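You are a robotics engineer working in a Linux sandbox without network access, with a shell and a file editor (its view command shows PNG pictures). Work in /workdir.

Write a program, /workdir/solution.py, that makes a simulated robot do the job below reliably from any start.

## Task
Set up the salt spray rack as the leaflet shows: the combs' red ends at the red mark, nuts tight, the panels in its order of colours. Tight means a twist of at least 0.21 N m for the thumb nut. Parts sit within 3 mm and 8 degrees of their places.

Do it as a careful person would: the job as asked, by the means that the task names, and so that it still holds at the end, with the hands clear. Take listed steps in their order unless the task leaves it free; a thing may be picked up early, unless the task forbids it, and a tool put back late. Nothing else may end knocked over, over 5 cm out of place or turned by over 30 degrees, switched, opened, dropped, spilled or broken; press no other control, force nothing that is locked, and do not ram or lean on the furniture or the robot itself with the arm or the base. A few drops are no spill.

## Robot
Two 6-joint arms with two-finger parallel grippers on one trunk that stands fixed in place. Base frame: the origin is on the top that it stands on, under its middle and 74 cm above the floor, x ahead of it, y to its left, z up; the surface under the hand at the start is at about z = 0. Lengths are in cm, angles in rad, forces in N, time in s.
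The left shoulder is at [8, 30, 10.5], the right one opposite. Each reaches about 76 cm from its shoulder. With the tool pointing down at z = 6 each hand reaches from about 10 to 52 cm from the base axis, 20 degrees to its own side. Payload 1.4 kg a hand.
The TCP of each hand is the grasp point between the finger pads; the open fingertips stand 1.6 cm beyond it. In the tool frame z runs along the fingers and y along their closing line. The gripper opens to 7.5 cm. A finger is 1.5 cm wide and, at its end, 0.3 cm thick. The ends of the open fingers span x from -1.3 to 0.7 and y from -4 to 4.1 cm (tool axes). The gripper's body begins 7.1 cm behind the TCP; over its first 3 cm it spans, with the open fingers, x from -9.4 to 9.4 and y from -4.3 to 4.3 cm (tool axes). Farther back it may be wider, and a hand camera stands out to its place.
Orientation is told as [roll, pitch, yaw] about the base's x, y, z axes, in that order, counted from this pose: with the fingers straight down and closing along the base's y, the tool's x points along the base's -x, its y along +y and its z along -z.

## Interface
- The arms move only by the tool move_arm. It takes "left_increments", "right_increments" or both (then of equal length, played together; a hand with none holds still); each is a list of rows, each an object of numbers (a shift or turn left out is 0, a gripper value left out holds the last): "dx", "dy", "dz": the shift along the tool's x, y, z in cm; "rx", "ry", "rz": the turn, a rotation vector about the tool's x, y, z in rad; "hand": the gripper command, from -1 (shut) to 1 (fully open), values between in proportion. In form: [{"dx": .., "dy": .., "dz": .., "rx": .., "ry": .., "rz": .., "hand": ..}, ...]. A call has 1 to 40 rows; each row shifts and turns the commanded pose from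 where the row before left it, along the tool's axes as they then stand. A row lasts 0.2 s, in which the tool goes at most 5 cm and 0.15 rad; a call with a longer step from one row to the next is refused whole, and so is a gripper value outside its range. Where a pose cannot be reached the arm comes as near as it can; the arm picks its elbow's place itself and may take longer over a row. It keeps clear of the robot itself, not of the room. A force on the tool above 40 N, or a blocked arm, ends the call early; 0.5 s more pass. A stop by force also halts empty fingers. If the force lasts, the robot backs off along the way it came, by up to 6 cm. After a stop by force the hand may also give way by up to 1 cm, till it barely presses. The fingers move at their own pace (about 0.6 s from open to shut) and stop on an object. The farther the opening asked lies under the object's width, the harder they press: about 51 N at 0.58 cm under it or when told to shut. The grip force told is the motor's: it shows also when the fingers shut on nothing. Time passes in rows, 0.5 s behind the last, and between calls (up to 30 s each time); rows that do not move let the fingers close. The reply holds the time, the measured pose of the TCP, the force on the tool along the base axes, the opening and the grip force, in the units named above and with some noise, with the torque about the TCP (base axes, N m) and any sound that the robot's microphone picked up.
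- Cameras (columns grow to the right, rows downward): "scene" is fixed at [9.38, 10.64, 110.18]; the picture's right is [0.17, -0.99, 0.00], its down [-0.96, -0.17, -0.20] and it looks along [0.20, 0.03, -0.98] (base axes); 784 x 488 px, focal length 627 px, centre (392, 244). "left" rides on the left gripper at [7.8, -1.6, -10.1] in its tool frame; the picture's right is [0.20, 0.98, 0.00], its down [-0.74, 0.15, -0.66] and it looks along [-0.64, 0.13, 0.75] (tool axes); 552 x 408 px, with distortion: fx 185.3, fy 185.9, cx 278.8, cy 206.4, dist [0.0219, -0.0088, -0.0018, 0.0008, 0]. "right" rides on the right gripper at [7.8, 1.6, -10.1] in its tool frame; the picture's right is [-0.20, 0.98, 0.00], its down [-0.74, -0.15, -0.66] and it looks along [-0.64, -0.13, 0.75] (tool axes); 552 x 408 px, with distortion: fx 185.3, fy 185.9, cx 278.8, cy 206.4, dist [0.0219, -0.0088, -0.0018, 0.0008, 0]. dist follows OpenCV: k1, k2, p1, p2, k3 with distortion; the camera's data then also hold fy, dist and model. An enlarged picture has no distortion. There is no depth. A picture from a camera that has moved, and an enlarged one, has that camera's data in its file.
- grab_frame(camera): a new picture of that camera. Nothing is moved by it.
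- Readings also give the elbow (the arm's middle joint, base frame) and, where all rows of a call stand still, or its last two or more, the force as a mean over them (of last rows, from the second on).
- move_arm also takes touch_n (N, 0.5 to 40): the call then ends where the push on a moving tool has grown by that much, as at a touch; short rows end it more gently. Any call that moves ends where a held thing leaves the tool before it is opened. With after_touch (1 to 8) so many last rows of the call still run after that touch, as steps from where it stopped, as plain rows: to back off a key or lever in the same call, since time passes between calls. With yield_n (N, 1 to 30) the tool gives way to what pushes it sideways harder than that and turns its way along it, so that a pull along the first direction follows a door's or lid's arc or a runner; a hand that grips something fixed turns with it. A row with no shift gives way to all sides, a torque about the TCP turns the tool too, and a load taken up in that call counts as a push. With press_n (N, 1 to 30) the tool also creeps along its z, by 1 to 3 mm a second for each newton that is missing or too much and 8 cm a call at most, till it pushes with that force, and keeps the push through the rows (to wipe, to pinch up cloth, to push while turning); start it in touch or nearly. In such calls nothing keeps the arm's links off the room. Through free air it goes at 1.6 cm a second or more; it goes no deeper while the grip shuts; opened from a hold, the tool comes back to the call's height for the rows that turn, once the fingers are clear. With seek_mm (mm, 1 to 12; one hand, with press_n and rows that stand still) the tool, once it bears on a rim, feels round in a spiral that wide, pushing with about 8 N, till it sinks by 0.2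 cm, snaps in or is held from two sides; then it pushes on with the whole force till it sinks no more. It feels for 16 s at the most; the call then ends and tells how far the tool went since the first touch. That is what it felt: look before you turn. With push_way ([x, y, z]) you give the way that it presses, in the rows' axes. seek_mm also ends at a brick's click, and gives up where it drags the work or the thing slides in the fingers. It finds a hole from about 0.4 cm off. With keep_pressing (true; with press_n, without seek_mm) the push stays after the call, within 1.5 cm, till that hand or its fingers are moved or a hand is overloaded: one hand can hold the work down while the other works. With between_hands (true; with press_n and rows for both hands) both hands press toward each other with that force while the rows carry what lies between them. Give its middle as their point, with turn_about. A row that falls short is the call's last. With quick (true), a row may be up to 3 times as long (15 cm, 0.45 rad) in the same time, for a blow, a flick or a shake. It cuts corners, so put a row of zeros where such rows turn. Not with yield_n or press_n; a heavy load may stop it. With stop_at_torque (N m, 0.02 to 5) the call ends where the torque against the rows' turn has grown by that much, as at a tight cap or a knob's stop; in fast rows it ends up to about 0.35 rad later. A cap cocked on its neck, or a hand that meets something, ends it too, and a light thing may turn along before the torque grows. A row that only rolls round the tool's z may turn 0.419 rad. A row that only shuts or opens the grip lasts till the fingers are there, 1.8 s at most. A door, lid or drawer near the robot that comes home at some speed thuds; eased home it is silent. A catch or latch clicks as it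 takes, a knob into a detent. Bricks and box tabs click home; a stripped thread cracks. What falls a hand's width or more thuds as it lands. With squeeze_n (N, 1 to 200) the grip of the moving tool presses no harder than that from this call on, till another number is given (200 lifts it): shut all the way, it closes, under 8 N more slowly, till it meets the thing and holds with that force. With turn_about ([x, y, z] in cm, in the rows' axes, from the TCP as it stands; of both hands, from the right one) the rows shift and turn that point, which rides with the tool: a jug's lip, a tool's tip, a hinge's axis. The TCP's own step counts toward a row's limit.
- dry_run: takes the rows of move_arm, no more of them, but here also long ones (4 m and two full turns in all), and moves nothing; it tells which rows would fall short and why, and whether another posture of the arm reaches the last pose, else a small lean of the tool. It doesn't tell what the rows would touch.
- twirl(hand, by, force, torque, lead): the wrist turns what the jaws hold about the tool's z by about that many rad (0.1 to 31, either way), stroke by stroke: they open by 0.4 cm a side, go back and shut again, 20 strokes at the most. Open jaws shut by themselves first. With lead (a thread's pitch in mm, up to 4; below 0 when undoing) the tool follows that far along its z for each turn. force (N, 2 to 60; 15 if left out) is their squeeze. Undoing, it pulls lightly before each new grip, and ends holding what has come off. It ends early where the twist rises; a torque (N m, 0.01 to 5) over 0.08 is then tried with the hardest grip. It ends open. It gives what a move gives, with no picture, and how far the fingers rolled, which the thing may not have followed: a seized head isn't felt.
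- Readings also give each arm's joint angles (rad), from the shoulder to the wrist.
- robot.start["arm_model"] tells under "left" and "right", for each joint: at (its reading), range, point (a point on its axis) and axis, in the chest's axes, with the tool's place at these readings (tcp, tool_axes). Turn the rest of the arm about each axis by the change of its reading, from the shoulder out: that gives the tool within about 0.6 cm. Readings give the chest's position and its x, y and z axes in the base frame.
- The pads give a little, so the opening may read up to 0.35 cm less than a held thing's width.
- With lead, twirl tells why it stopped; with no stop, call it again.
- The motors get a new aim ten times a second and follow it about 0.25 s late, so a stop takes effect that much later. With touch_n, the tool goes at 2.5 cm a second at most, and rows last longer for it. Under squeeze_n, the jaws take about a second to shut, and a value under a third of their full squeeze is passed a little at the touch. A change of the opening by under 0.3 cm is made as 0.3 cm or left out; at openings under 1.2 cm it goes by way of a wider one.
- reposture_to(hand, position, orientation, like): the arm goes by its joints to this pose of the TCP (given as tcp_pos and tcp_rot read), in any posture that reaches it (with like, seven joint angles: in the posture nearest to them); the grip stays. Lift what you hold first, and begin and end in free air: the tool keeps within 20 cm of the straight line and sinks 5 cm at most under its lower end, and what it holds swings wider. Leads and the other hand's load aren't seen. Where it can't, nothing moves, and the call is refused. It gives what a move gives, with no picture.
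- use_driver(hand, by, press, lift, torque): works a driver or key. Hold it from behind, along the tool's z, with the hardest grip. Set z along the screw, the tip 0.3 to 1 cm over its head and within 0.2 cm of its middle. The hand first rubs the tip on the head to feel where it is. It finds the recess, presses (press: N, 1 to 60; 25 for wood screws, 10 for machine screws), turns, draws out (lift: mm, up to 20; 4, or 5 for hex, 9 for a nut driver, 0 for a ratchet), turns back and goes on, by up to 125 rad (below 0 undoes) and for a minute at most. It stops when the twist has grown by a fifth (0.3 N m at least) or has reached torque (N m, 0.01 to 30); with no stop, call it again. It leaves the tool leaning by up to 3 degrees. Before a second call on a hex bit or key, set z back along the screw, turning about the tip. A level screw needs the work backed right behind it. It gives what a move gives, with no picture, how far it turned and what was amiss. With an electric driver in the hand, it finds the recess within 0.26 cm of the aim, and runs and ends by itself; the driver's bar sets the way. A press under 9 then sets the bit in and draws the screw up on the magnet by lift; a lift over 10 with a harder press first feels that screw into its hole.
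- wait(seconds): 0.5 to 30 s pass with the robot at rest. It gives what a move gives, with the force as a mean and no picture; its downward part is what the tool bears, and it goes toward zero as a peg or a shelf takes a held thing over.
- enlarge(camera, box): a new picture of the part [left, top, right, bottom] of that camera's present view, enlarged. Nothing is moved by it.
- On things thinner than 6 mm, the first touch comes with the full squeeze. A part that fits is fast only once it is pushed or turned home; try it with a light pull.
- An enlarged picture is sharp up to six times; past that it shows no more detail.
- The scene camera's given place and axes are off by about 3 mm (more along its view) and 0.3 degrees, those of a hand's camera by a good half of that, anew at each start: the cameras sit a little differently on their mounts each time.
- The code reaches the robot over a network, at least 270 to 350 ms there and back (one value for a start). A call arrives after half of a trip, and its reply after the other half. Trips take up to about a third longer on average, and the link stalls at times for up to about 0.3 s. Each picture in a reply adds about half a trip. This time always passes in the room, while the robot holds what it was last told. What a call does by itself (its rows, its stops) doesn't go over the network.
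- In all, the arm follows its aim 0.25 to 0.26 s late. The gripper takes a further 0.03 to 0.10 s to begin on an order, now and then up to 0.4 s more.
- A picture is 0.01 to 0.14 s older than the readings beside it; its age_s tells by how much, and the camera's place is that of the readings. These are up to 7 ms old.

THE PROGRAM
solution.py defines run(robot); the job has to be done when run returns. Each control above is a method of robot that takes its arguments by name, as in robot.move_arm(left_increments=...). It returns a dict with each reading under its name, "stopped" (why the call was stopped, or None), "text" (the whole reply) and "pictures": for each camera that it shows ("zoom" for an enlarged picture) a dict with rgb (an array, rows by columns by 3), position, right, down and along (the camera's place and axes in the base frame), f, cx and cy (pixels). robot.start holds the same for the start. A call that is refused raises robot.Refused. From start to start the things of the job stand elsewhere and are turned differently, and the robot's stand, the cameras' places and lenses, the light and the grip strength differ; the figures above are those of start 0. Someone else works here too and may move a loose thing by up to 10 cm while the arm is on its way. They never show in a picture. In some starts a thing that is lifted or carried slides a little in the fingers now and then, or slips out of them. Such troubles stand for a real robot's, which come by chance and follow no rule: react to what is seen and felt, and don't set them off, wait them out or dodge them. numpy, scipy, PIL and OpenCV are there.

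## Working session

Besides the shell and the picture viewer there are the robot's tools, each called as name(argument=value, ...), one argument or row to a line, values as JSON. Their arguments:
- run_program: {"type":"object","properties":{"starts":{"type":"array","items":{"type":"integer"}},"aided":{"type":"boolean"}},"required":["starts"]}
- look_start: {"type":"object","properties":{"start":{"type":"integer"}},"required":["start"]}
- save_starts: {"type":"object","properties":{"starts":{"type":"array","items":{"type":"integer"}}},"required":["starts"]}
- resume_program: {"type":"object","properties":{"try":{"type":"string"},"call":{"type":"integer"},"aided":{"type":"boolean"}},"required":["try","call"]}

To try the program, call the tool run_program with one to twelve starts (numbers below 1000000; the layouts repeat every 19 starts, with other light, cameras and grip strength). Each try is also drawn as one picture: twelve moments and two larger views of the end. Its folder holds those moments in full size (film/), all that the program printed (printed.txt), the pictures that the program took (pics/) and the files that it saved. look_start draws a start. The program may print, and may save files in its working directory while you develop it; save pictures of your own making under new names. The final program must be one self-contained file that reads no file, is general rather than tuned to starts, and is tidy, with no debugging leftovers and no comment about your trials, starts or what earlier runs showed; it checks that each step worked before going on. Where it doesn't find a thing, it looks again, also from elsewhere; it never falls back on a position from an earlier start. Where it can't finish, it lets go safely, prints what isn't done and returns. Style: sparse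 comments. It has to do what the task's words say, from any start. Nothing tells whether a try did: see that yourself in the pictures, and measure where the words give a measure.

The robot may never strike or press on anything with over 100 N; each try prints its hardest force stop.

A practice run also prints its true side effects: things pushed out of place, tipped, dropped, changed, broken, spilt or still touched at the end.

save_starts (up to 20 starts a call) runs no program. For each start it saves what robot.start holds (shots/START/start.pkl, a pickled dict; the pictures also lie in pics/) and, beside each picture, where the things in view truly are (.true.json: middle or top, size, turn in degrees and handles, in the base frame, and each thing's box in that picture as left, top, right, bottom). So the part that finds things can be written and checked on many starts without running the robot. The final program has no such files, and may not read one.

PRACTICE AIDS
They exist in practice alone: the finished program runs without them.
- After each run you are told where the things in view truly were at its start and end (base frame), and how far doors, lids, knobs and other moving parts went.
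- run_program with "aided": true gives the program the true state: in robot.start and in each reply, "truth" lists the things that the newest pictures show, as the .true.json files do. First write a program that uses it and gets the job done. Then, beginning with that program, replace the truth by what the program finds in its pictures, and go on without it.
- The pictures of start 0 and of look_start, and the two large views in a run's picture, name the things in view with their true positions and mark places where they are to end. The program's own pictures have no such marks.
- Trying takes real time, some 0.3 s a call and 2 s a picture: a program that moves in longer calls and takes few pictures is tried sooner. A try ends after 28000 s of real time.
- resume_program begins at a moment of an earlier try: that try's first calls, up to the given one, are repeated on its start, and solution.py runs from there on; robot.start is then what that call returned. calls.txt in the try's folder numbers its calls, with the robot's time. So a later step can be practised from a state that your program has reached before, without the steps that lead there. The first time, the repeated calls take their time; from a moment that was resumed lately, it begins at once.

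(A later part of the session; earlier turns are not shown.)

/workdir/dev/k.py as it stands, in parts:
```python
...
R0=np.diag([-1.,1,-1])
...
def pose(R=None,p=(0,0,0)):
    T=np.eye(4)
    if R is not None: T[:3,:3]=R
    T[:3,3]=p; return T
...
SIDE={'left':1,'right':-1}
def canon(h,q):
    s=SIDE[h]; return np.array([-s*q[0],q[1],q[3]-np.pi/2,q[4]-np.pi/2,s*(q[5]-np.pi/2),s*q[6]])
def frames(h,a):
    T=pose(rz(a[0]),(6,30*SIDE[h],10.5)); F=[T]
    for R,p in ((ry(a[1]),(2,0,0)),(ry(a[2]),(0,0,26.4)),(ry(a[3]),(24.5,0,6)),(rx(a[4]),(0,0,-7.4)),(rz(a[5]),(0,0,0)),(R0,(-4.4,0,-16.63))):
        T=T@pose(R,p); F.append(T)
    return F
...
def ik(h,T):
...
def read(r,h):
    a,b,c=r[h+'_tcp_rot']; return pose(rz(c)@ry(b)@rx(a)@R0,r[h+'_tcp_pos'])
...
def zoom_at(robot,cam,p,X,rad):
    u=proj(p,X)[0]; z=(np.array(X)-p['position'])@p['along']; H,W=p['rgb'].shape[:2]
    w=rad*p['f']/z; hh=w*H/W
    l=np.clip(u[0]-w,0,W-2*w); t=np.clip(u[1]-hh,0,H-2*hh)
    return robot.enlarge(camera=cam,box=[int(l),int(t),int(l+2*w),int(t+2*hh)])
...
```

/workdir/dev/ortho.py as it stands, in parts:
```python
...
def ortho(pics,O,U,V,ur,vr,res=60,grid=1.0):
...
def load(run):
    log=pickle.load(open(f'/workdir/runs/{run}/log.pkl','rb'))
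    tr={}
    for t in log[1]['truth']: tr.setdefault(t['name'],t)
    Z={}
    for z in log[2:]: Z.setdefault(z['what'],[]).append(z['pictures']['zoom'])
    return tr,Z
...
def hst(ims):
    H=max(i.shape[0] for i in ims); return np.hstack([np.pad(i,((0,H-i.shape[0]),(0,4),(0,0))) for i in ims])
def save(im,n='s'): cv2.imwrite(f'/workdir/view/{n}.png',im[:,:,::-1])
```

```bash
cd /workdir/dev; cat > a8.py <<'EOF'
from k import *
import glob
np.set_printoptions(precision=2)
log=pickle.load(open(sorted(glob.glob('../runs/*_start13/log.pkl'))[-1],'rb'))
for h in SIDE:
  for p0 in (0,-0.3):
    for mode in ('slow','fast','recentre','small'):
        L=[l for l in log if l[0]==mode and l[1][0]==p0]; e=np.degrees([l[3][h]*l[2] for l in L]); print(h,p0,mode.ljust(8),e.mean(0),e.std(0))
h='right'
for n in (1,2):
  for amp in (0.8,1.0,1.2,1.4,1.6,1.9,2.2):
    L=[l for l in log if l[0]=='pulse' and l[1][0]==0 and l[2][:2]==(n,amp)]; e=np.degrees([l[3][h]*l[2][2] for l in L]); print(n,amp,e[:2].mean(0),e[2:].mean(0))
EOF
python3 a8.py
```

```text
left 0 slow     [-0.21 -0.43  0.25 -0.08  0.11 -0.01] [0.07 0.14 0.19 0.13 0.1  0.08]
left 0 fast     [-0.18 -0.16 -0.67 -0.33 -0.18 -0.22] [0.06 0.09 0.17 0.12 0.07 0.11]
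left 0 recentre [-0.39 -0.23  0.52  0.04 -0.12  0.11] [0.06 0.14 0.26 0.17 0.12 0.09]
left 0 small    [-0.17 -0.06  0.46 -0.09  0.05  0.1 ] [0.14 0.12 0.23 0.13 0.11 0.05]
left -0.3 slow     [-0.22 -0.35 -0.16 -0.27 -0.15 -0.05] [0.08 0.07 0.09 0.12 0.11 0.11]
left -0.3 fast     [-0.3   0.12 -0.31 -0.17  0.07  0.03] [0.12 0.1  0.13 0.15 0.16 0.15]
left -0.3 recentre [-0.11 -0.35 -0.18 -0.28 -0.15 -0.16] [0.12 0.1  0.12 0.08 0.12 0.1 ]
left -0.3 small    [ 0.05 -0.6  -0.44 -0.34 -0.08 -0.11] [0.12 0.2  0.2  0.1  0.13 0.1 ]
right 0 slow     [-0.21 -0.54 -0.02 -0.25  0.08 -0.08] [0.13 0.16 0.28 0.18 0.13 0.1 ]
right 0 fast     [-0.13 -0.2  -0.55 -0.27 -0.16 -0.34] [0.07 0.1  0.22 0.12 0.09 0.09]
right 0 recentre [-0.31 -0.32  0.19 -0.25 -0.   -0.01] [0.04 0.09 0.19 0.16 0.1  0.11]
right 0 small    [-0.1  -0.21  0.53 -0.09  0.07  0.05] [0.15 0.12 0.17 0.12 0.12 0.12]
right -0.3 slow     [-0.19 -0.22 -0.03 -0.23 -0.12 -0.13] [0.08 0.12 0.11 0.1  0.07 0.09]
right -0.3 fast     [-0.32  0.14 -0.38 -0.19  0.   -0.05] [0.1  0.14 0.16 0.16 0.12 0.17]
right -0.3 recentre [-0.13 -0.11 -0.08 -0.24 -0.15 -0.13] [0.1  0.17 0.12 0.09 0.12 0.07]
right -0.3 small    [-0.01 -0.48 -0.23 -0.26 -0.17 -0.07] [0.14 0.16 0.2  0.09 0.11 0.1 ]
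1 0.8 [ 0.1   0.03 -0.02 -0.03  0.04 -0.03] [-0.03  0.01  0.04  0.   -0.01  0.04]
1 1.0 [ 0.01  0.01  0.   -0.01 -0.01  0.01] [ 0.02  0.01  0.01 -0.01 -0.    0.01]
1 1.2 [ 0.04 -0.   -0.02  0.    0.01  0.04] [ 0.02  0.    0.   -0.    0.01  0.09]
1 1.4 [ 0.02 -0.   -0.01  0.   -0.01  0.03] [0.01 0.   0.08 0.01 0.1  0.04]
1 1.6 [0.04 0.01 0.   0.02 0.04 0.01] [0.01 0.03 0.32 0.08 0.15 0.02]
1 1.9 [ 0.02  0.   -0.    0.06  0.07  0.05] [0.01 0.01 0.61 0.13 0.17 0.15]
1 2.2 [0.07 0.03 0.02 0.19 0.21 0.09] [-0.    0.04  0.58  0.11  0.23  0.22]
2 0.8 [ 0.07 -0.01 -0.04 -0.03  0.01 -0.  ] [ 0.02 -0.01  0.12 -0.02  0.02  0.02]
2 1.0 [ 0.03 -0.02 -0.03 -0.01  0.02  0.02] [ 0.03  0.    0.1  -0.02  0.03  0.06]
2 1.2 [ 0.05 -0.   -0.02  0.06  0.13  0.02] [ 0.02 -0.    0.66  0.1   0.2   0.07]
2 1.4 [ 0.09  0.01 -0.03  0.06  0.17  0.02] [0.02 0.01 0.87 0.26 0.23 0.18]
2 1.6 [ 0.04 -0.   -0.02  0.21  0.22  0.21] [-0.04  0.02  0.68  0.15  0.24  0.35]
2 1.9 [ 0.05 -0.01  0.02  0.45  0.24  0.32] [-0.02  0.06  0.96  0.27  0.28  0.53]
2 2.2 [0.22 0.07 0.11 0.42 0.57 0.42] [-0.04  0.17  1.21  0.32  0.56  0.66]
```

```bash
cd /workdir/dev; cat > a9.py <<'EOF'
from k import *
for run in ('007_start10','007_start3'):
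    log=pickle.load(open(f'../runs/{run}/log.pkl','rb'))
    for h in SIDE:
        E=[];Tq=[]
        for r in log[3:]:
            if r['h']!=h: continue
            q=r['r1']; a=canon(h,q[h+'_joint angles']); F=frames(h,a); p=F[-1][:3,3]
            f=np.array(q[h+'_force']); m=np.array(q[h+'_ft_torque'])
            Tq.append([(np.cross((p-F[j][:3,3])/100,f)+m)@F[j][:3,[2,1,1,1,0,2][j]] for j in range(6)]); E.append(a-r['cmd'])
        E=np.array(E);Tq=np.array(Tq)
        print(run,h,'k',np.array([np.polyfit(E[:,j],Tq[:,j],1)[0] for j in range(6)]).round(1),'corr',np.array([np.corrcoef(E[:,j],Tq[:,j])[0,1] for j in range(6)]).round(2),'|tau|',np.abs(Tq).mean(0).round(2))
EOF
python3 a9.py
cat > e5.py <<'EOF'
def run(robot):
    r=robot.start; log=[]; p=r['pictures']['scene']; h='left'
    for X,want in (((30,40,24),'y'),((30,40,24),'x')):
        X=np.array(X,float); v=p['position']-X; v/=np.linalg.norm(v); best=None
        for az in np.arange(-3.1,3.1,0.05):
            e=np.cross(v,[0,0,1]); e/=np.linalg.norm(e); z=np.cos(az)*e+np.sin(az)*np.cross(v,e)
            for sg in (1,-1):
                R=np.c_[np.cross(sg*v,z),sg*v,z] if want=='y' else np.c_[sg*v,np.cross(z,sg*v),z]
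                a=ik(h,pose(R,X))
                if a is not None and (best is None or z[2]<best[1][2,2]): best=(a,R)
        T=pose(best[1],X); e=Ro.from_matrix(T[:3,:3]@R0).as_euler('xyz')
        r=robot.reposture_to(hand=h,position=list(map(float,X)),orientation=list(map(float,e)))
        for g in (1,-1):
            r=robot.move_arm(left_increments=[{'hand':g},{},{}]); T=read(r,h)
            z=zoom_at(robot,'scene',p,T[:3,3]-T[:3,2]*9,22)
            log.append((want,g,T,r['left_width'],z['pictures']['zoom'],robot.grab_frame(camera='left')['pictures']['left']))
    for g in (-0.5,0,0.5,1):
        r=robot.move_arm(left_increments=[{'hand':g}]); print(g,r['left_width'],r['t'])
    pickle.dump(log,open('log.pkl','wb'))
EOF
cat k.py e5.py > ../solution.py
```

```text
007_start10 left k [ 52.9 -32.8 133.6 -55.6   2.5   3.9] corr [ 0.56 -0.54  0.95 -0.43  0.13  0.18] |tau| [0.55 1.15 2.51 1.74 0.19 0.23]
007_start10 right k [ 31.  -42.  119.3  -9.3  -4.2   9.9] corr [ 0.54 -0.76  0.93 -0.09 -0.3   0.55] |tau| [0.31 0.7  2.03 1.28 0.18 0.2 ]
007_start3 left k [ 40.2 -17.  100.  -10.8  -3.7   7.4] corr [ 0.76 -0.31  0.91 -0.16 -0.18  0.69] |tau| [0.39 0.62 1.61 0.84 0.27 0.15]
007_start3 right k [ 37.3 -54.8 127.2 -31.3   2.6  14.4] corr [ 0.54 -0.84  0.94 -0.23  0.2   0.64] |tau| [0.34 1.09 2.56 1.72 0.18 0.24]
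```

run_program(
  starts=[5],
)

```text
start 5: the program ran to its end; ended at 18 s after 18 calls; force stops 0; side effects: none; picture: runs/009_start5/film.png
truly, at the start (base frame, cm): rack base middle [33.4, 31.8, 2.5], turned -89.0 degrees; slotted comb middle [44.5, 47.5, 1.6], turned -90.0 degrees; clamp bar middle [56.0, 6.3, 0.5], turned -149.0 degrees; slotted comb middle [44.5, 12.5, 1.6], turned -90.0 degrees; clamp bar middle [15.6, 7.6, 0.5], turned -100.0 degrees; silver test panel middle [31.8, 63.2, 5.6], turned -96.0 degrees; red test panel middle [33.0, 75.2, 5.6], turned -96.0 degrees; gold test panel middle [31.0, 55.3, 5.6], turned -96.0 degrees; blue test panel middle [32.6, 71.2, 5.6], turned -96.0 degrees; black test panel middle [31.4, 59.6, 5.6], turned -96.0 degrees; green test panel middle [32.2, 67.2, 5.6], turned -96.0 degrees; fog cylinder middle [55.7, -8.0, 5.0], turned 90.0 degrees; fog cylinder middle [20.7, -9.7, 5.0], turned 162.0 degrees; fog funnel middle [26.4, -21.4, 3.9], turned -77.0 degrees; thumb nut middle [11.2, -1.1, 0.8], turned 84.0 degrees; thumb nut middle [24.9, -2.9, 0.8], turned -23.0 degrees
truly, at the end (base frame, cm): rack base middle [33.4, 31.8, 2.5], turned -89.0 degrees; slotted comb middle [44.5, 47.5, 1.6], turned -90.0 degrees; clamp bar middle [56.0, 6.3, 0.5], turned -149.0 degrees; slotted comb middle [44.5, 12.5, 1.6], turned -90.0 degrees; clamp bar middle [15.6, 7.6, 0.5], turned -100.0 degrees; silver test panel middle [31.8, 63.2, 5.6], turned -96.0 degrees; red test panel middle [33.0, 75.2, 5.6], turned -96.0 degrees; gold test panel middle [31.0, 55.3, 5.6], turned -96.0 degrees; blue test panel middle [32.6, 71.2, 5.6], turned -96.0 degrees; black test panel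 middle [31.4, 59.6, 5.6], turned -96.0 degrees; green test panel middle [32.2, 67.2, 5.6], turned -96.0 degrees; fog cylinder middle [55.7, -8.0, 5.0], turned 90.0 degrees; fog funnel middle [27.6, 7.0, 3.9], turned -125.0 degrees; fog cylinder middle [20.7, -9.7, 5.0], turned 162.0 degrees; thumb nut middle [11.2, -1.1, 0.8], turned 84.0 degrees; funnel stand middle [34.5, -9.5, 2.5], turned -90.0 degrees
-0.5 1.9 14.3
0 3.69 15.6
0.5 5.59 16.7
1 7.49 17.9
```

```bash
cd /workdir/dev; python3 -c "
from ortho import *
import glob
log=pickle.load(open(sorted(glob.glob('../runs/*_start5/log.pkl'))[-1],'rb')); ims=[]
for want,g,T,w,z,c in log:
    z['rgb']=(255*(z['rgb']/255)**0.6).astype(np.uint8); print(want,g,w,T[:3,:3].T@(z['position']-T[:3,3]))
    if (want,g)!=('y',-1): ims.append(ortho([z],T[:3,3],T[:3,0 if want=='y' else 1],-T[:3,2],(-12,12) if want=='y' else (-9,9),(-3,22),28,grid=2))
save(hst(ims))
"
```

```text
y 1 7.49 [-1.105 84.954 -2.077]
y -1 0.0 [-1.319 84.965 -1.735]
x 1 7.49 [84.892  3.142 -1.822]
x -1 0.0 [84.906  2.841 -1.73 ]
```

View /workdir/view/s.png

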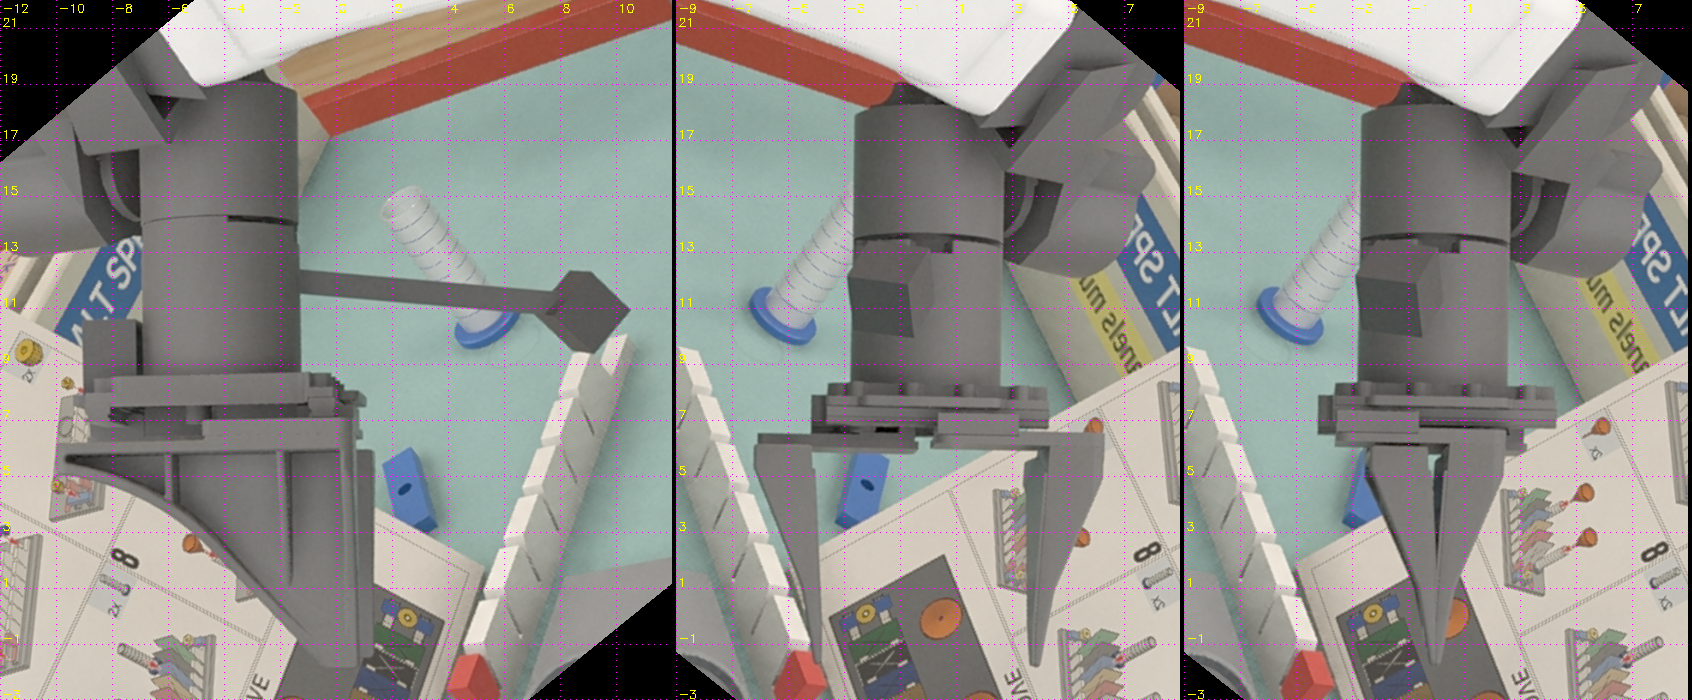

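```bash
cd /workdir; ls; ls dev; cat dev/k.py; cat dev/v0.py
```

```text
dev
pics
runs
shots
solution.py
start0
view
a3.py
a4.py
a5.py
a6.py
a7.py
a8.py
a9.py
c1.py
cal.pkl
e1.py
e2.py
e3.py
e4.py
e5.py
g1.py
g2.py
k.py
kin0.py
ortho.py
sheet.py
v0.py
views.pkl
import numpy as np, cv2, pickle, time, os
from scipy.spatial.transform import Rotation as Ro
np.set_printoptions(precision=3,suppress=True,linewidth=170)
R0=np.diag([-1.,1,-1])
def rx(a): c,s=np.cos(a),np.sin(a); return np.array([[1,0,0],[0,c,-s],[0,s,c]])
def ry(a): c,s=np.cos(a),np.sin(a); return np.array([[c,0,s],[0,1,0],[-s,0,c]])
def rz(a): c,s=np.cos(a),np.sin(a); return np.array([[c,-s,0],[s,c,0],[0,0,1]])
def pose(R=None,p=(0,0,0)):
    T=np.eye(4)
    if R is not None: T[:3,:3]=R
    T[:3,3]=p; return T
inv=np.linalg.inv
def rv(R): return Ro.from_matrix(R).as_rotvec()
SIDE={'left':1,'right':-1}
def canon(h,q):
    s=SIDE[h]; return np.array([-s*q[0],q[1],q[3]-np.pi/2,q[4]-np.pi/2,s*(q[5]-np.pi/2),s*q[6]])
def frames(h,a):
    T=pose(rz(a[0]),(6,30*SIDE[h],10.5)); F=[T]
    for R,p in ((ry(a[1]),(2,0,0)),(ry(a[2]),(0,0,26.4)),(ry(a[3]),(24.5,0,6)),(rx(a[4]),(0,0,-7.4)),(rz(a[5]),(0,0,0)),(R0,(-4.4,0,-16.63))):
        T=T@pose(R,p); F.append(T)
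    return F
def fk(h,a): return frames(h,a)[-1]
def ik(h,T):
    R=T[:3,:3]@R0; w=T[:3,3]-R@np.array([-4.4,0,-16.63])-[6,30*SIDE[h],10.5]
    a1=np.arctan2(w[1],w[0]); M=rz(-a1)@R
    th,a5,a6=Ro.from_matrix(M).as_euler('YXZ')
    p=np.array([np.hypot(w[0],w[1])-2+7.4*np.sin(th),w[2]+7.4*np.cos(th)])
    L1,L2=26.4,np.hypot(24.5,6); d=np.hypot(*p)
    c=(d*d-L1*L1-L2*L2)/(2*L1*L2)
    if abs(c)>0.99: return None
    e=np.arccos(c); a2=np.arctan2(p[0],p[1])-np.arctan2(L2*np.sin(e),L1+L2*np.cos(e)); a3=e-np.arctan2(24.5,6)
    a=np.array([a1,a2,a3,th-a2-a3,a5,a6])
    if np.any(a<[-2.5,-1.5,-1.5,-3.08,-1.5,-2.03]) or np.any(a>[2.5,2.03,1.46,-0.05,1.5,2.03]): return None
    return a
def read(r,h):
    a,b,c=r[h+'_tcp_rot']; return pose(rz(c)@ry(b)@rx(a)@R0,r[h+'_tcp_pos'])
def rows_between(Ts):
    out=[]
    for A,B in zip(Ts[:-1],Ts[1:]):
        D=inv(A)@B; out.append(dict(zip(('dx','dy','dz','rx','ry','rz'),map(float,np.r_[D[:3,3],rv(D[:3,:3])]))))
    return out
def jpath(h,a0,a1,step=0.08):
    n=max(1,int(np.ceil(np.abs(a1-a0).max()/step)))
    while True:
        Ts=[fk(h,a0+(a1-a0)*i/n) for i in range(n+1)]
        rows=rows_between(Ts)
        if all(np.linalg.norm([r['dx'],r['dy'],r['dz']])<4.5 and np.linalg.norm([r['rx'],r['ry'],r['rz']])<0.14 for r in rows): return rows
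        n+=1
def diff(A,B): return np.r_[B[:3,3]-A[:3,3], np.degrees(rv(B[:3,:3]@A[:3,:3].T))]
def proj(p,X):
    X=np.atleast_2d(X)-p['position']; z=X@p['along']
    x,y=X@p['right']/z,X@p['down']/z
    if 'dist' in p:
        k1,k2,p1,p2,k3=p['dist']; r2=x*x+y*y; g=1+k1*r2+k2*r2*r2
        x,y=x*g+2*p1*x*y+p2*(r2+2*x*x),y*g+p1*(r2+2*y*y)+2*p2*x*y
    return np.c_[p['f']*x+p['cx'],p.get('fy',p['f'])*y+p['cy']]
def zoom_at(robot,cam,p,X,rad):
    u=proj(p,X)[0]; z=(np.array(X)-p['position'])@p['along']; H,W=p['rgb'].shape[:2]
    w=rad*p['f']/z; hh=w*H/W
    l=np.clip(u[0]-w,0,W-2*w); t=np.clip(u[1]-hh,0,H-2*hh)
    return robot.enlarge(camera=cam,box=[int(l),int(t),int(l+2*w),int(t+2*hh)])
def campose(p):
    U,_,V=np.linalg.svd(np.c_[p['right'],p['down'],p['along']]); return pose(U@V,p['position'])
def ikf(h,T):
    R=T[:3,:3]@R0; w=T[:3,3]-R@np.array([-4.4,0,-16.63])-[6,30*SIDE[h],10.5]
    a1=np.arctan2(w[1],w[0]); M=rz(-a1)@R
    th,a5,a6=Ro.from_matrix(M).as_euler('YXZ')
    p=np.array([np.hypot(w[0],w[1])-2+7.4*np.sin(th),w[2]+7.4*np.cos(th)])
    L1,L2=26.4,np.hypot(24.5,6); d=np.hypot(*p)
    e=np.arccos((d*d-L1*L1-L2*L2)/(2*L1*L2)); a2=np.arctan2(p[0],p[1])-np.arctan2(L2*np.sin(e),L1+L2*np.cos(e)); a3=e-np.arctan2(24.5,6)
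    return np.array([a1,a2,a3,th-a2-a3,a5,a6])
from k import *
from scipy.spatial import ConvexHull
from scipy.ndimage import gaussian_filter1d

def apply(T,X): return X@T[:3,:3].T+T[:3,3]
def twist(d): return pose(Ro.from_rotvec(d[3:]).as_matrix(),d[:3])
def ring(r,z,c=(0,0),n=32):
    t=np.arange(n)*2*np.pi/n; return np.c_[c[0]+r*np.cos(t),c[1]+r*np.sin(t),np.full(n,z)]
def box(x0,x1,y0,y1,z0,z1): return np.array([(x,y,z) for x in (x0,x1) for y in (y0,y1) for z in (z0,z1)],float)
def lathe(prof,c=(0,0)): return np.vstack([ring(r,z,c) for r,z in prof])
UP=np.array([0,0,1.])
class Shape:
    def __init__(s): s.solids=[]; s.e=[]
    def solid(s,V,tag=0,crease=0.9,zmin=-9):
        H=ConvexHull(V); s.solids.append(np.unique(np.round(H.equations,5),axis=0))
        if tag is None: return s
        for f,nb in enumerate(H.neighbors):
            for k,g in enumerate(nb):
                n1,n2=H.equations[f,:3],H.equations[g,:3]
                a,b=V[np.delete(H.simplices[f],k)]
                if g>f and n1@n2<0.9999 and max(a[2],b[2])>zmin: s.e.append(np.r_[a,b,n1,n2,n1@n2<crease,tag,V.mean(0)])
        return s
    def line(s,P,tag=0,n=UP,closed=True):
        P=np.array(P,float)
        for a,b in zip(P if closed else P[:-1],np.roll(P,-1,0)): s.e.append(np.r_[a,b,n,0,0,0,1,tag,P.mean(0)])
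        return s
    def done(s): s.E=np.array(s.e); return s
def rect(x0,x1,y0,y1,z): return [(x0,y0,z),(x1,y0,z),(x1,y1,z),(x0,y1,z)]
G=dict(h=1.25,ch=0.15,gh=0.45,gi=0.72,go=0.92,gl=15.15,g1=-1.57,g2=-5.97,rx=7.5,ry=5.05,ri=2.3,ro=2.62,rh=0.48,sx=13.8,sy=-3.77,sr=0.39,st=4.9,mx0=-15.3,mx1=-11.7,my0=1.46,my1=3.06,X=16.2,Y=8.5)
def base_shape(g=G):
    g=type('g',(),g); s=Shape(); h=g.h; c=g.ch
    s.solid(np.vstack([box(-g.X,g.X,-g.Y,g.Y,c,h-c),box(c-g.X,g.X-c,c-g.Y,g.Y-c,0,h)]),1,crease=-1)
    s.line(rect(g.mx0,g.mx1,g.my0,g.my1,h),2)
    w=g.go-g.gi
    for y in (g.g1,g.g2):
        s.line(rect(-g.gl,g.gl,y-g.gi,y+g.gi,h+g.gh),0).line(rect(-g.gl-w,g.gl+w,y-g.go,y+g.go,h+g.gh),0)
    for k in (-1,1):
        for r in (g.ri,g.ro): s.line(ring(r,h+g.rh,(k*g.rx,g.ry)),0)
        s.solid(lathe([(g.sr,h),(g.sr,g.st-0.12),(g.sr-0.1,g.st)],(k*g.sx,g.sy)),3,crease=-1)
    return s.done()
def hidden(X,eye,solids):
    D=eye-X; out=np.zeros(len(X),bool); L=np.linalg.norm(D,axis=1)
    for S in solids:
        a=X@S[:,:3].T+S[:,3]+0.02; b=D@S[:,:3].T
        t=-a/np.where(np.abs(b)<1e-9,1e-9,b)
        lo=np.where(b<0,t,0).max(1); hi=np.where(b>=0,t,1).min(1)
        out|=np.maximum(lo,0)<np.minimum(hi,1)
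    return out
def pix(p,Xc):
    z=np.maximum(Xc[:,2],0.5); x,y=Xc[:,0]/z,Xc[:,1]/z
    if 'dist' in p:
        k1,k2,p1,p2,k3=p['dist']; r2=np.minimum(x*x+y*y,5); g=1+k1*r2+k2*r2*r2
        x,y=x*g+2*p1*x*y+p2*(r2+2*x*x),y*g+p1*(r2+2*y*y)+2*p2*x*y
    return np.c_[p['f']*x+p['cx'],p.get('fy',p['f'])*y+p['cy']]
def samples(s,M,p,step=4,mask=None):
    eye=inv(M)[:3,3]; E=s.E; a,b=E[:,:3],E[:,3:6]
    f1=np.sum((eye-a)*E[:,6:9],1)>0; f2=np.sum((eye-a)*E[:,9:12],1)>0
    keep=np.where(E[:,12]>0,f1|f2,f1!=f2); E=E[keep]; E[(f1&f2)[keep],13]=0; a,b=a[keep],b[keep]
    d=np.maximum(np.linalg.norm((a+b)/2-eye,axis=1),5)
    n=np.clip(np.linalg.norm(np.cross(b-a,(a+b)/2-eye),axis=1)/d/d*p['f']/step,0,300)
    cum=np.r_[0,np.cumsum(n)]; u=np.arange(0.5,cum[-1]); i=np.searchsorted(cum,u)-1; t=((u-cum[i])/n[i])[:,None]
    X=a[i]+(b-a)[i]*t; D=(b-a)[i]; D/=np.linalg.norm(D,axis=1)[:,None]
    Xc=apply(M,X); U=pix(p,Xc); H,W=p['rgb'].shape[:2]
    ok=(Xc[:,2]>2)&(U>4).all(1)&(U<[W-4,H-4]).all(1)
    if mask is not None: ok[ok]=~mask[U[ok,1].astype(int),U[ok,0].astype(int)]
    ok[ok]=~hidden(X[ok],eye,s.solids)
    X,D,U=X[ok],D[ok],U[ok]
    T=pix(p,apply(M,X+0.01*D))-U; N=np.c_[-T[:,1],T[:,0]]/np.maximum(np.linalg.norm(T,axis=1),1e-9)[:,None]
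    E=E[i][ok]; N*=np.where(np.sum((pix(p,apply(M,X+0.01*(E[:,14:17]-X)))-U)*N,1)<0,-1,1)[:,None]
    return X,U,N,E[:,13].astype(int),i[ok]
def feat(p):
    if 'F' not in p:
        L=np.log(cv2.GaussianBlur(p['rgb'].astype(np.float32),(0,0),0.6)+20)
        p['F']=np.dstack([L.mean(2),1.3*(L[...,0]-L[...,1]),1.0*(L[...,2]-L[...,1])]).astype(np.float32)
    return p['F']
def response(p,U,N,S):
    s=np.arange(-S-1,S+1.01,0.5); F=feat(p); acc=0
    for k in (-1.2,0,1.2):
        Q=(U[:,None]+s[None,:,None]*N[:,None]+k*np.c_[N[:,1],-N[:,0]][:,None]-0.5).astype(np.float32)
        acc=acc+cv2.remap(F,Q[...,0],Q[...,1],cv2.INTER_LINEAR,borderMode=cv2.BORDER_REPLICATE)/3
    return np.linalg.norm(acc[:,3:-1]-acc[:,1:-3],axis=2)
def jac(p,M,X,N,U):
    return np.stack([np.sum((pix(p,apply(M@twist(np.eye(6)[k]*e),X))-U)*N,1)/e for k,e in enumerate([.01]*3+[.001]*3)],1)
def peaks(g,S,c,win):
    s=np.arange(g.shape[1])*0.5-S; pk=np.zeros_like(g,bool); pk[:,1:-1]=(g[:,1:-1]>=g[:,:-2])&(g[:,1:-1]>g[:,2:])
    sc=pk*(g/(g+0.05))*np.exp(-0.5*((s-c[:,None])/win)**2); j=np.clip(sc.argmax(1),1,len(s)-2); r=np.arange(len(g))
    a,b,d=g[r,j-1],g[r,j],g[r,j+1]
    off=s[j]+0.25*np.clip((a-d)/np.minimum(a-2*b+d,-1e-6),-1,1)
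    return off,np.where(sc[r,j]>0.02,(b/(b+0.04))**2,0)
rng=np.random.default_rng(0)
def ramp(x,a,b): return np.clip((x-a)/(b-a),0,1)
def classes(p):
    if 'C' not in p:
        L=np.log(cv2.GaussianBlur(p['rgb'].astype(np.float32),(0,0),0.8)+10); u,v,l=L[...,0]-L[...,1],L[...,2]-L[...,1],L[...,1]
        m=(u<-0.14)&(v-u>0.12)&(np.abs(v)<0.15)&(l>4.2)
        t=[np.median(x[m]) for x in (u,v,l)] if m.mean()>0.03 else [-0.26,-0.01,5.3]
        u=u-t[0]-0.26; v=v-t[1]-0.01; l=l-t[2]
        table=ramp(u,-0.09,-0.19)*ramp(np.abs(v),0.25,0.12)*ramp(l,-1.6,-1.1)
        neutral=ramp(np.hypot(u+0.03,v),0.2,0.12)
        p['C']=np.stack([0*u,1-table,ramp(u,0.2,0.55)*ramp(v+0.6*u,-0.1,0.1),neutral*ramp(l,-0.25,0.0)]).astype(np.float32)
    return p['C']
def coarse(s,M,p,C,mask=None):
    X,U,N,tag,_=samples(s,M,p,4,mask); k=tag>0
    if k.sum()<10: return np.zeros(6)
    X,U,N,tag=X[k],U[k],N[k],tag[k]; H,W=p['rgb'].shape[:2]
    w=1/np.sqrt(np.bincount(tag)[tag]); w/=w.sum()
    Lc=np.linalg.cholesky(C); J=np.stack([(pix(p,apply(M@twist(Lc[:,k]*0.01),X))-U)*100 for k in range(6)],2)
    sd=np.median(np.sqrt((J**2).sum((1,2))/2)); Z=rng.normal(size=(1500,6))*1.2; spread=1.0
    while True:
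        b=max(1.2,0.45*sd*spread); maps=np.stack([cv2.GaussianBlur(c,(0,0),b) if i in tag else c for i,c in enumerate(classes(p))])
        Q=U+np.einsum('nij,zj->zni',J,Z,optimize=True); sc=0
        for sg in (1,-1):
            I=np.clip((Q+sg*b*N).astype(int),0,[W-1,H-1]); sc=sc+sg*maps[tag,I[...,1],I[...,0]]@w
        sc=sc-0.002*(Z*Z).sum(1); top=Z[np.argsort(-sc)[:20]]
        if sd*spread<0.8: return Lc@top[0]
        spread*=0.7; Z=np.vstack([top,np.repeat(top,25,0)+rng.normal(size=(500,6))*spread*0.6])
def fit(s,M,p,C,mask=None,search=True):
    tot=np.zeros(6)
    if search:
        tot=coarse(s,M,p,C,mask); M=M@twist(tot)
    for win in (2.5,1.5,1.0):
        X,U,N,tag,ids=samples(s,M,p,3,mask); J=jac(p,M,X,N,U); S=6; g=response(p,U,N,S); d=np.zeros(6)
        for it in range(4):
            off,w=peaks(g,S,J@d,win); res=off-J@d; w=w/(1+(res/(0.5*win))**2)
            A=(J*w[:,None]).T@J/4; d=np.linalg.solve(A+inv(C),(J*w[:,None]).T@off/4-inv(C)@tot)
        M=M@twist(d); tot=tot+d
    res=off-J@d
    return M,dict(X=X,U=U,N=N,tag=tag,res=res,w=w,J=J,A=A,off=off,q=np.mean((np.abs(res)<1)&(w>0.1)))
def draw(p,s,M,mask=None,k=2,col=(255,0,255),im=None):
    if im is None: im=cv2.resize(p['rgb'],None,fx=k,fy=k,interpolation=cv2.INTER_CUBIC)
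    X,U,*_=samples(s,M,p,3,mask)
    for u in U: im[int(u[1]*k),int(u[0]*k)]=col; im[int(u[1]*k),int(u[0]*k)-1]=col
    return im
def about(c,sp,sr):
    """Covariance of a twist: shifts sp and turns sr about the point c."""
    B=np.eye(6); B[:3,3:]=np.array([[0,-c[2],c[1]],[c[2],0,-c[0]],[-c[1],c[0],0]])
    return B@np.diag(np.r_[np.ones(3)*sp,np.ones(3)*sr]**2)@B.T
def truepose(t): return pose(rz(np.radians(t['yaw'])),[*t['centre'][:2],0])
```

```bash
cd /workdir; cat dev/ortho.py; cat dev/sheet.py; cat dev/e5.py; ls runs; ls runs/*
```

```text
from k import *
def ortho(pics,O,U,V,ur,vr,res=60,grid=1.0):
    us=np.arange(ur[0],ur[1],1/res); vs=np.arange(vr[1],vr[0],-1/res)
    uu,vv=np.meshgrid(us,vs); X=np.array(O)+uu[...,None]*np.array(U)+vv[...,None]*np.array(V)
    out=np.zeros(uu.shape+(3,),np.uint8)
    for p in pics:
        q=proj(p,X.reshape(-1,3)).reshape(uu.shape+(2,)).astype(np.float32)-0.5
        im=cv2.remap(p['rgb'],q[...,0],q[...,1],cv2.INTER_LINEAR)
        H,W=p['rgb'].shape[:2]; m=(q[...,0]>1)&(q[...,0]<W-2)&(q[...,1]>1)&(q[...,1]<H-2)
        out[m]=im[m]
    for u in np.arange(np.ceil(ur[0]),ur[1],grid):
        x=int(round((u-ur[0])*res)); out[::6,min(x,out.shape[1]-1)]=(255,0,255); cv2.putText(out,f'{u:g}',(x+2,12),0,0.4,(255,255,0),1)
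    for v in np.arange(np.ceil(vr[0]),vr[1],grid):
        y=int(round((vr[1]-v)*res)); out[min(y,out.shape[0]-1),::6]=(255,0,255); cv2.putText(out,f'{v:g}',(2,y-2),0,0.4,(255,255,0),1)
    return out
def load(run):
    log=pickle.load(open(f'/workdir/runs/{run}/log.pkl','rb'))
    tr={}
    for t in log[1]['truth']: tr.setdefault(t['name'],t)
    Z={}
    for z in log[2:]: Z.setdefault(z['what'],[]).append(z['pictures']['zoom'])
    return tr,Z
def axes(t):
    y=np.radians(t['yaw']); return np.array([*t['centre'][:2],0.]),np.array([np.cos(y),np.sin(y),0]),np.array([-np.sin(y),np.cos(y),0])
def vst(ims):
    W=max(i.shape[1] for i in ims); return np.vstack([np.pad(i,((0,4),(0,W-i.shape[1]),(0,0))) for i in ims])
def hst(ims):
    H=max(i.shape[0] for i in ims); return np.hstack([np.pad(i,((0,H-i.shape[0]),(0,4),(0,0))) for i in ims])
def save(im,n='s'): cv2.imwrite(f'/workdir/view/{n}.png',im[:,:,::-1])
import sys,cv2,numpy as np,glob
def sheet(ims,cols,out,size=None,labels=None):
    if size is None: size=(ims[0].shape[1],ims[0].shape[0])
    g=[cv2.resize(np.ascontiguousarray(i),size,interpolation=cv2.INTER_AREA) for i in ims]
    if labels is not None:
        for i,l in zip(g,labels): cv2.putText(i,str(l),(5,20),0,0.6,(255,0,255),2)
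    while len(g)%cols: g.append(g[0]*0)
    cv2.imwrite(out,np.vstack([np.hstack(g[i:i+cols]) for i in range(0,len(g),cols)])[:,:,::-1])
if __name__=='__main__':
    cols=int(sys.argv[1]); w=int(sys.argv[2]); fs=sys.argv[3:]
    ims=[cv2.imread(f)[:,:,::-1] for f in fs]
    sheet(ims,cols,'/workdir/view/s.png',(w,int(w*ims[0].shape[0]/ims[0].shape[1])),[f.split('/')[-1][:-4] for f in fs])
def run(robot):
    r=robot.start; log=[]; p=r['pictures']['scene']; h='left'
    for X,want in (((30,40,24),'y'),((30,40,24),'x')):
        X=np.array(X,float); v=p['position']-X; v/=np.linalg.norm(v); best=None
        for az in np.arange(-3.1,3.1,0.05):
            e=np.cross(v,[0,0,1]); e/=np.linalg.norm(e); z=np.cos(az)*e+np.sin(az)*np.cross(v,e)
            for sg in (1,-1):
                R=np.c_[np.cross(sg*v,z),sg*v,z] if want=='y' else np.c_[sg*v,np.cross(z,sg*v),z]
                a=ik(h,pose(R,X))
                if a is not None and (best is None or z[2]<best[1][2,2]): best=(a,R)
        T=pose(best[1],X); e=Ro.from_matrix(T[:3,:3]@R0).as_euler('xyz')
        r=robot.reposture_to(hand=h,position=list(map(float,X)),orientation=list(map(float,e)))
        for g in (1,-1):
            r=robot.move_arm(left_increments=[{'hand':g},{},{}]); T=read(r,h)
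            z=zoom_at(robot,'scene',p,T[:3,3]-T[:3,2]*9,22)
            log.append((want,g,T,r['left_width'],z['pictures']['zoom'],robot.grab_frame(camera='left')['pictures']['left']))
    for g in (-0.5,0,0.5,1):
        r=robot.move_arm(left_increments=[{'hand':g}]); print(g,r['left_width'],r['t'])
    pickle.dump(log,open('log.pkl','wb'))
002_start1
003_start2
004_start17
005_start4
005_start5
005_start8
006_start10
006_start3
007_start10
007_start3
008_start13
009_start5
runs/002_start1:
pics

runs/003_start2:
calls.txt
film
film.png
pics
printed.txt
solution.py

runs/004_start17:
calls.txt
film
film.png
pics
printed.txt
solution.py

runs/005_start4:
calls.txt
film
film.png
log.pkl
pics
printed.txt
solution.py

runs/005_start5:
calls.txt
film
film.png
log.pkl
pics
printed.txt
solution.py

runs/005_start8:
calls.txt
film
film.png
log.pkl
pics
printed.txt
solution.py

runs/006_start10:
calls.txt
film
film.png
pics
printed.txt
solution.py

runs/006_start3:
calls.txt
film
film.png
pics
printed.txt
solution.py

runs/007_start10:
calls.txt
film
film.png
log.pkl
pics
printed.txt
solution.py

runs/007_start3:
calls.txt
film
film.png
log.pkl
pics
printed.txt
solution.py

runs/008_start13:
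calls.txt
film
film.png
log.pkl
pics
printed.txt
solution.py

runs/009_start5:
calls.txt
film
film.png
log.pkl
pics
printed.txt
solution.py
```

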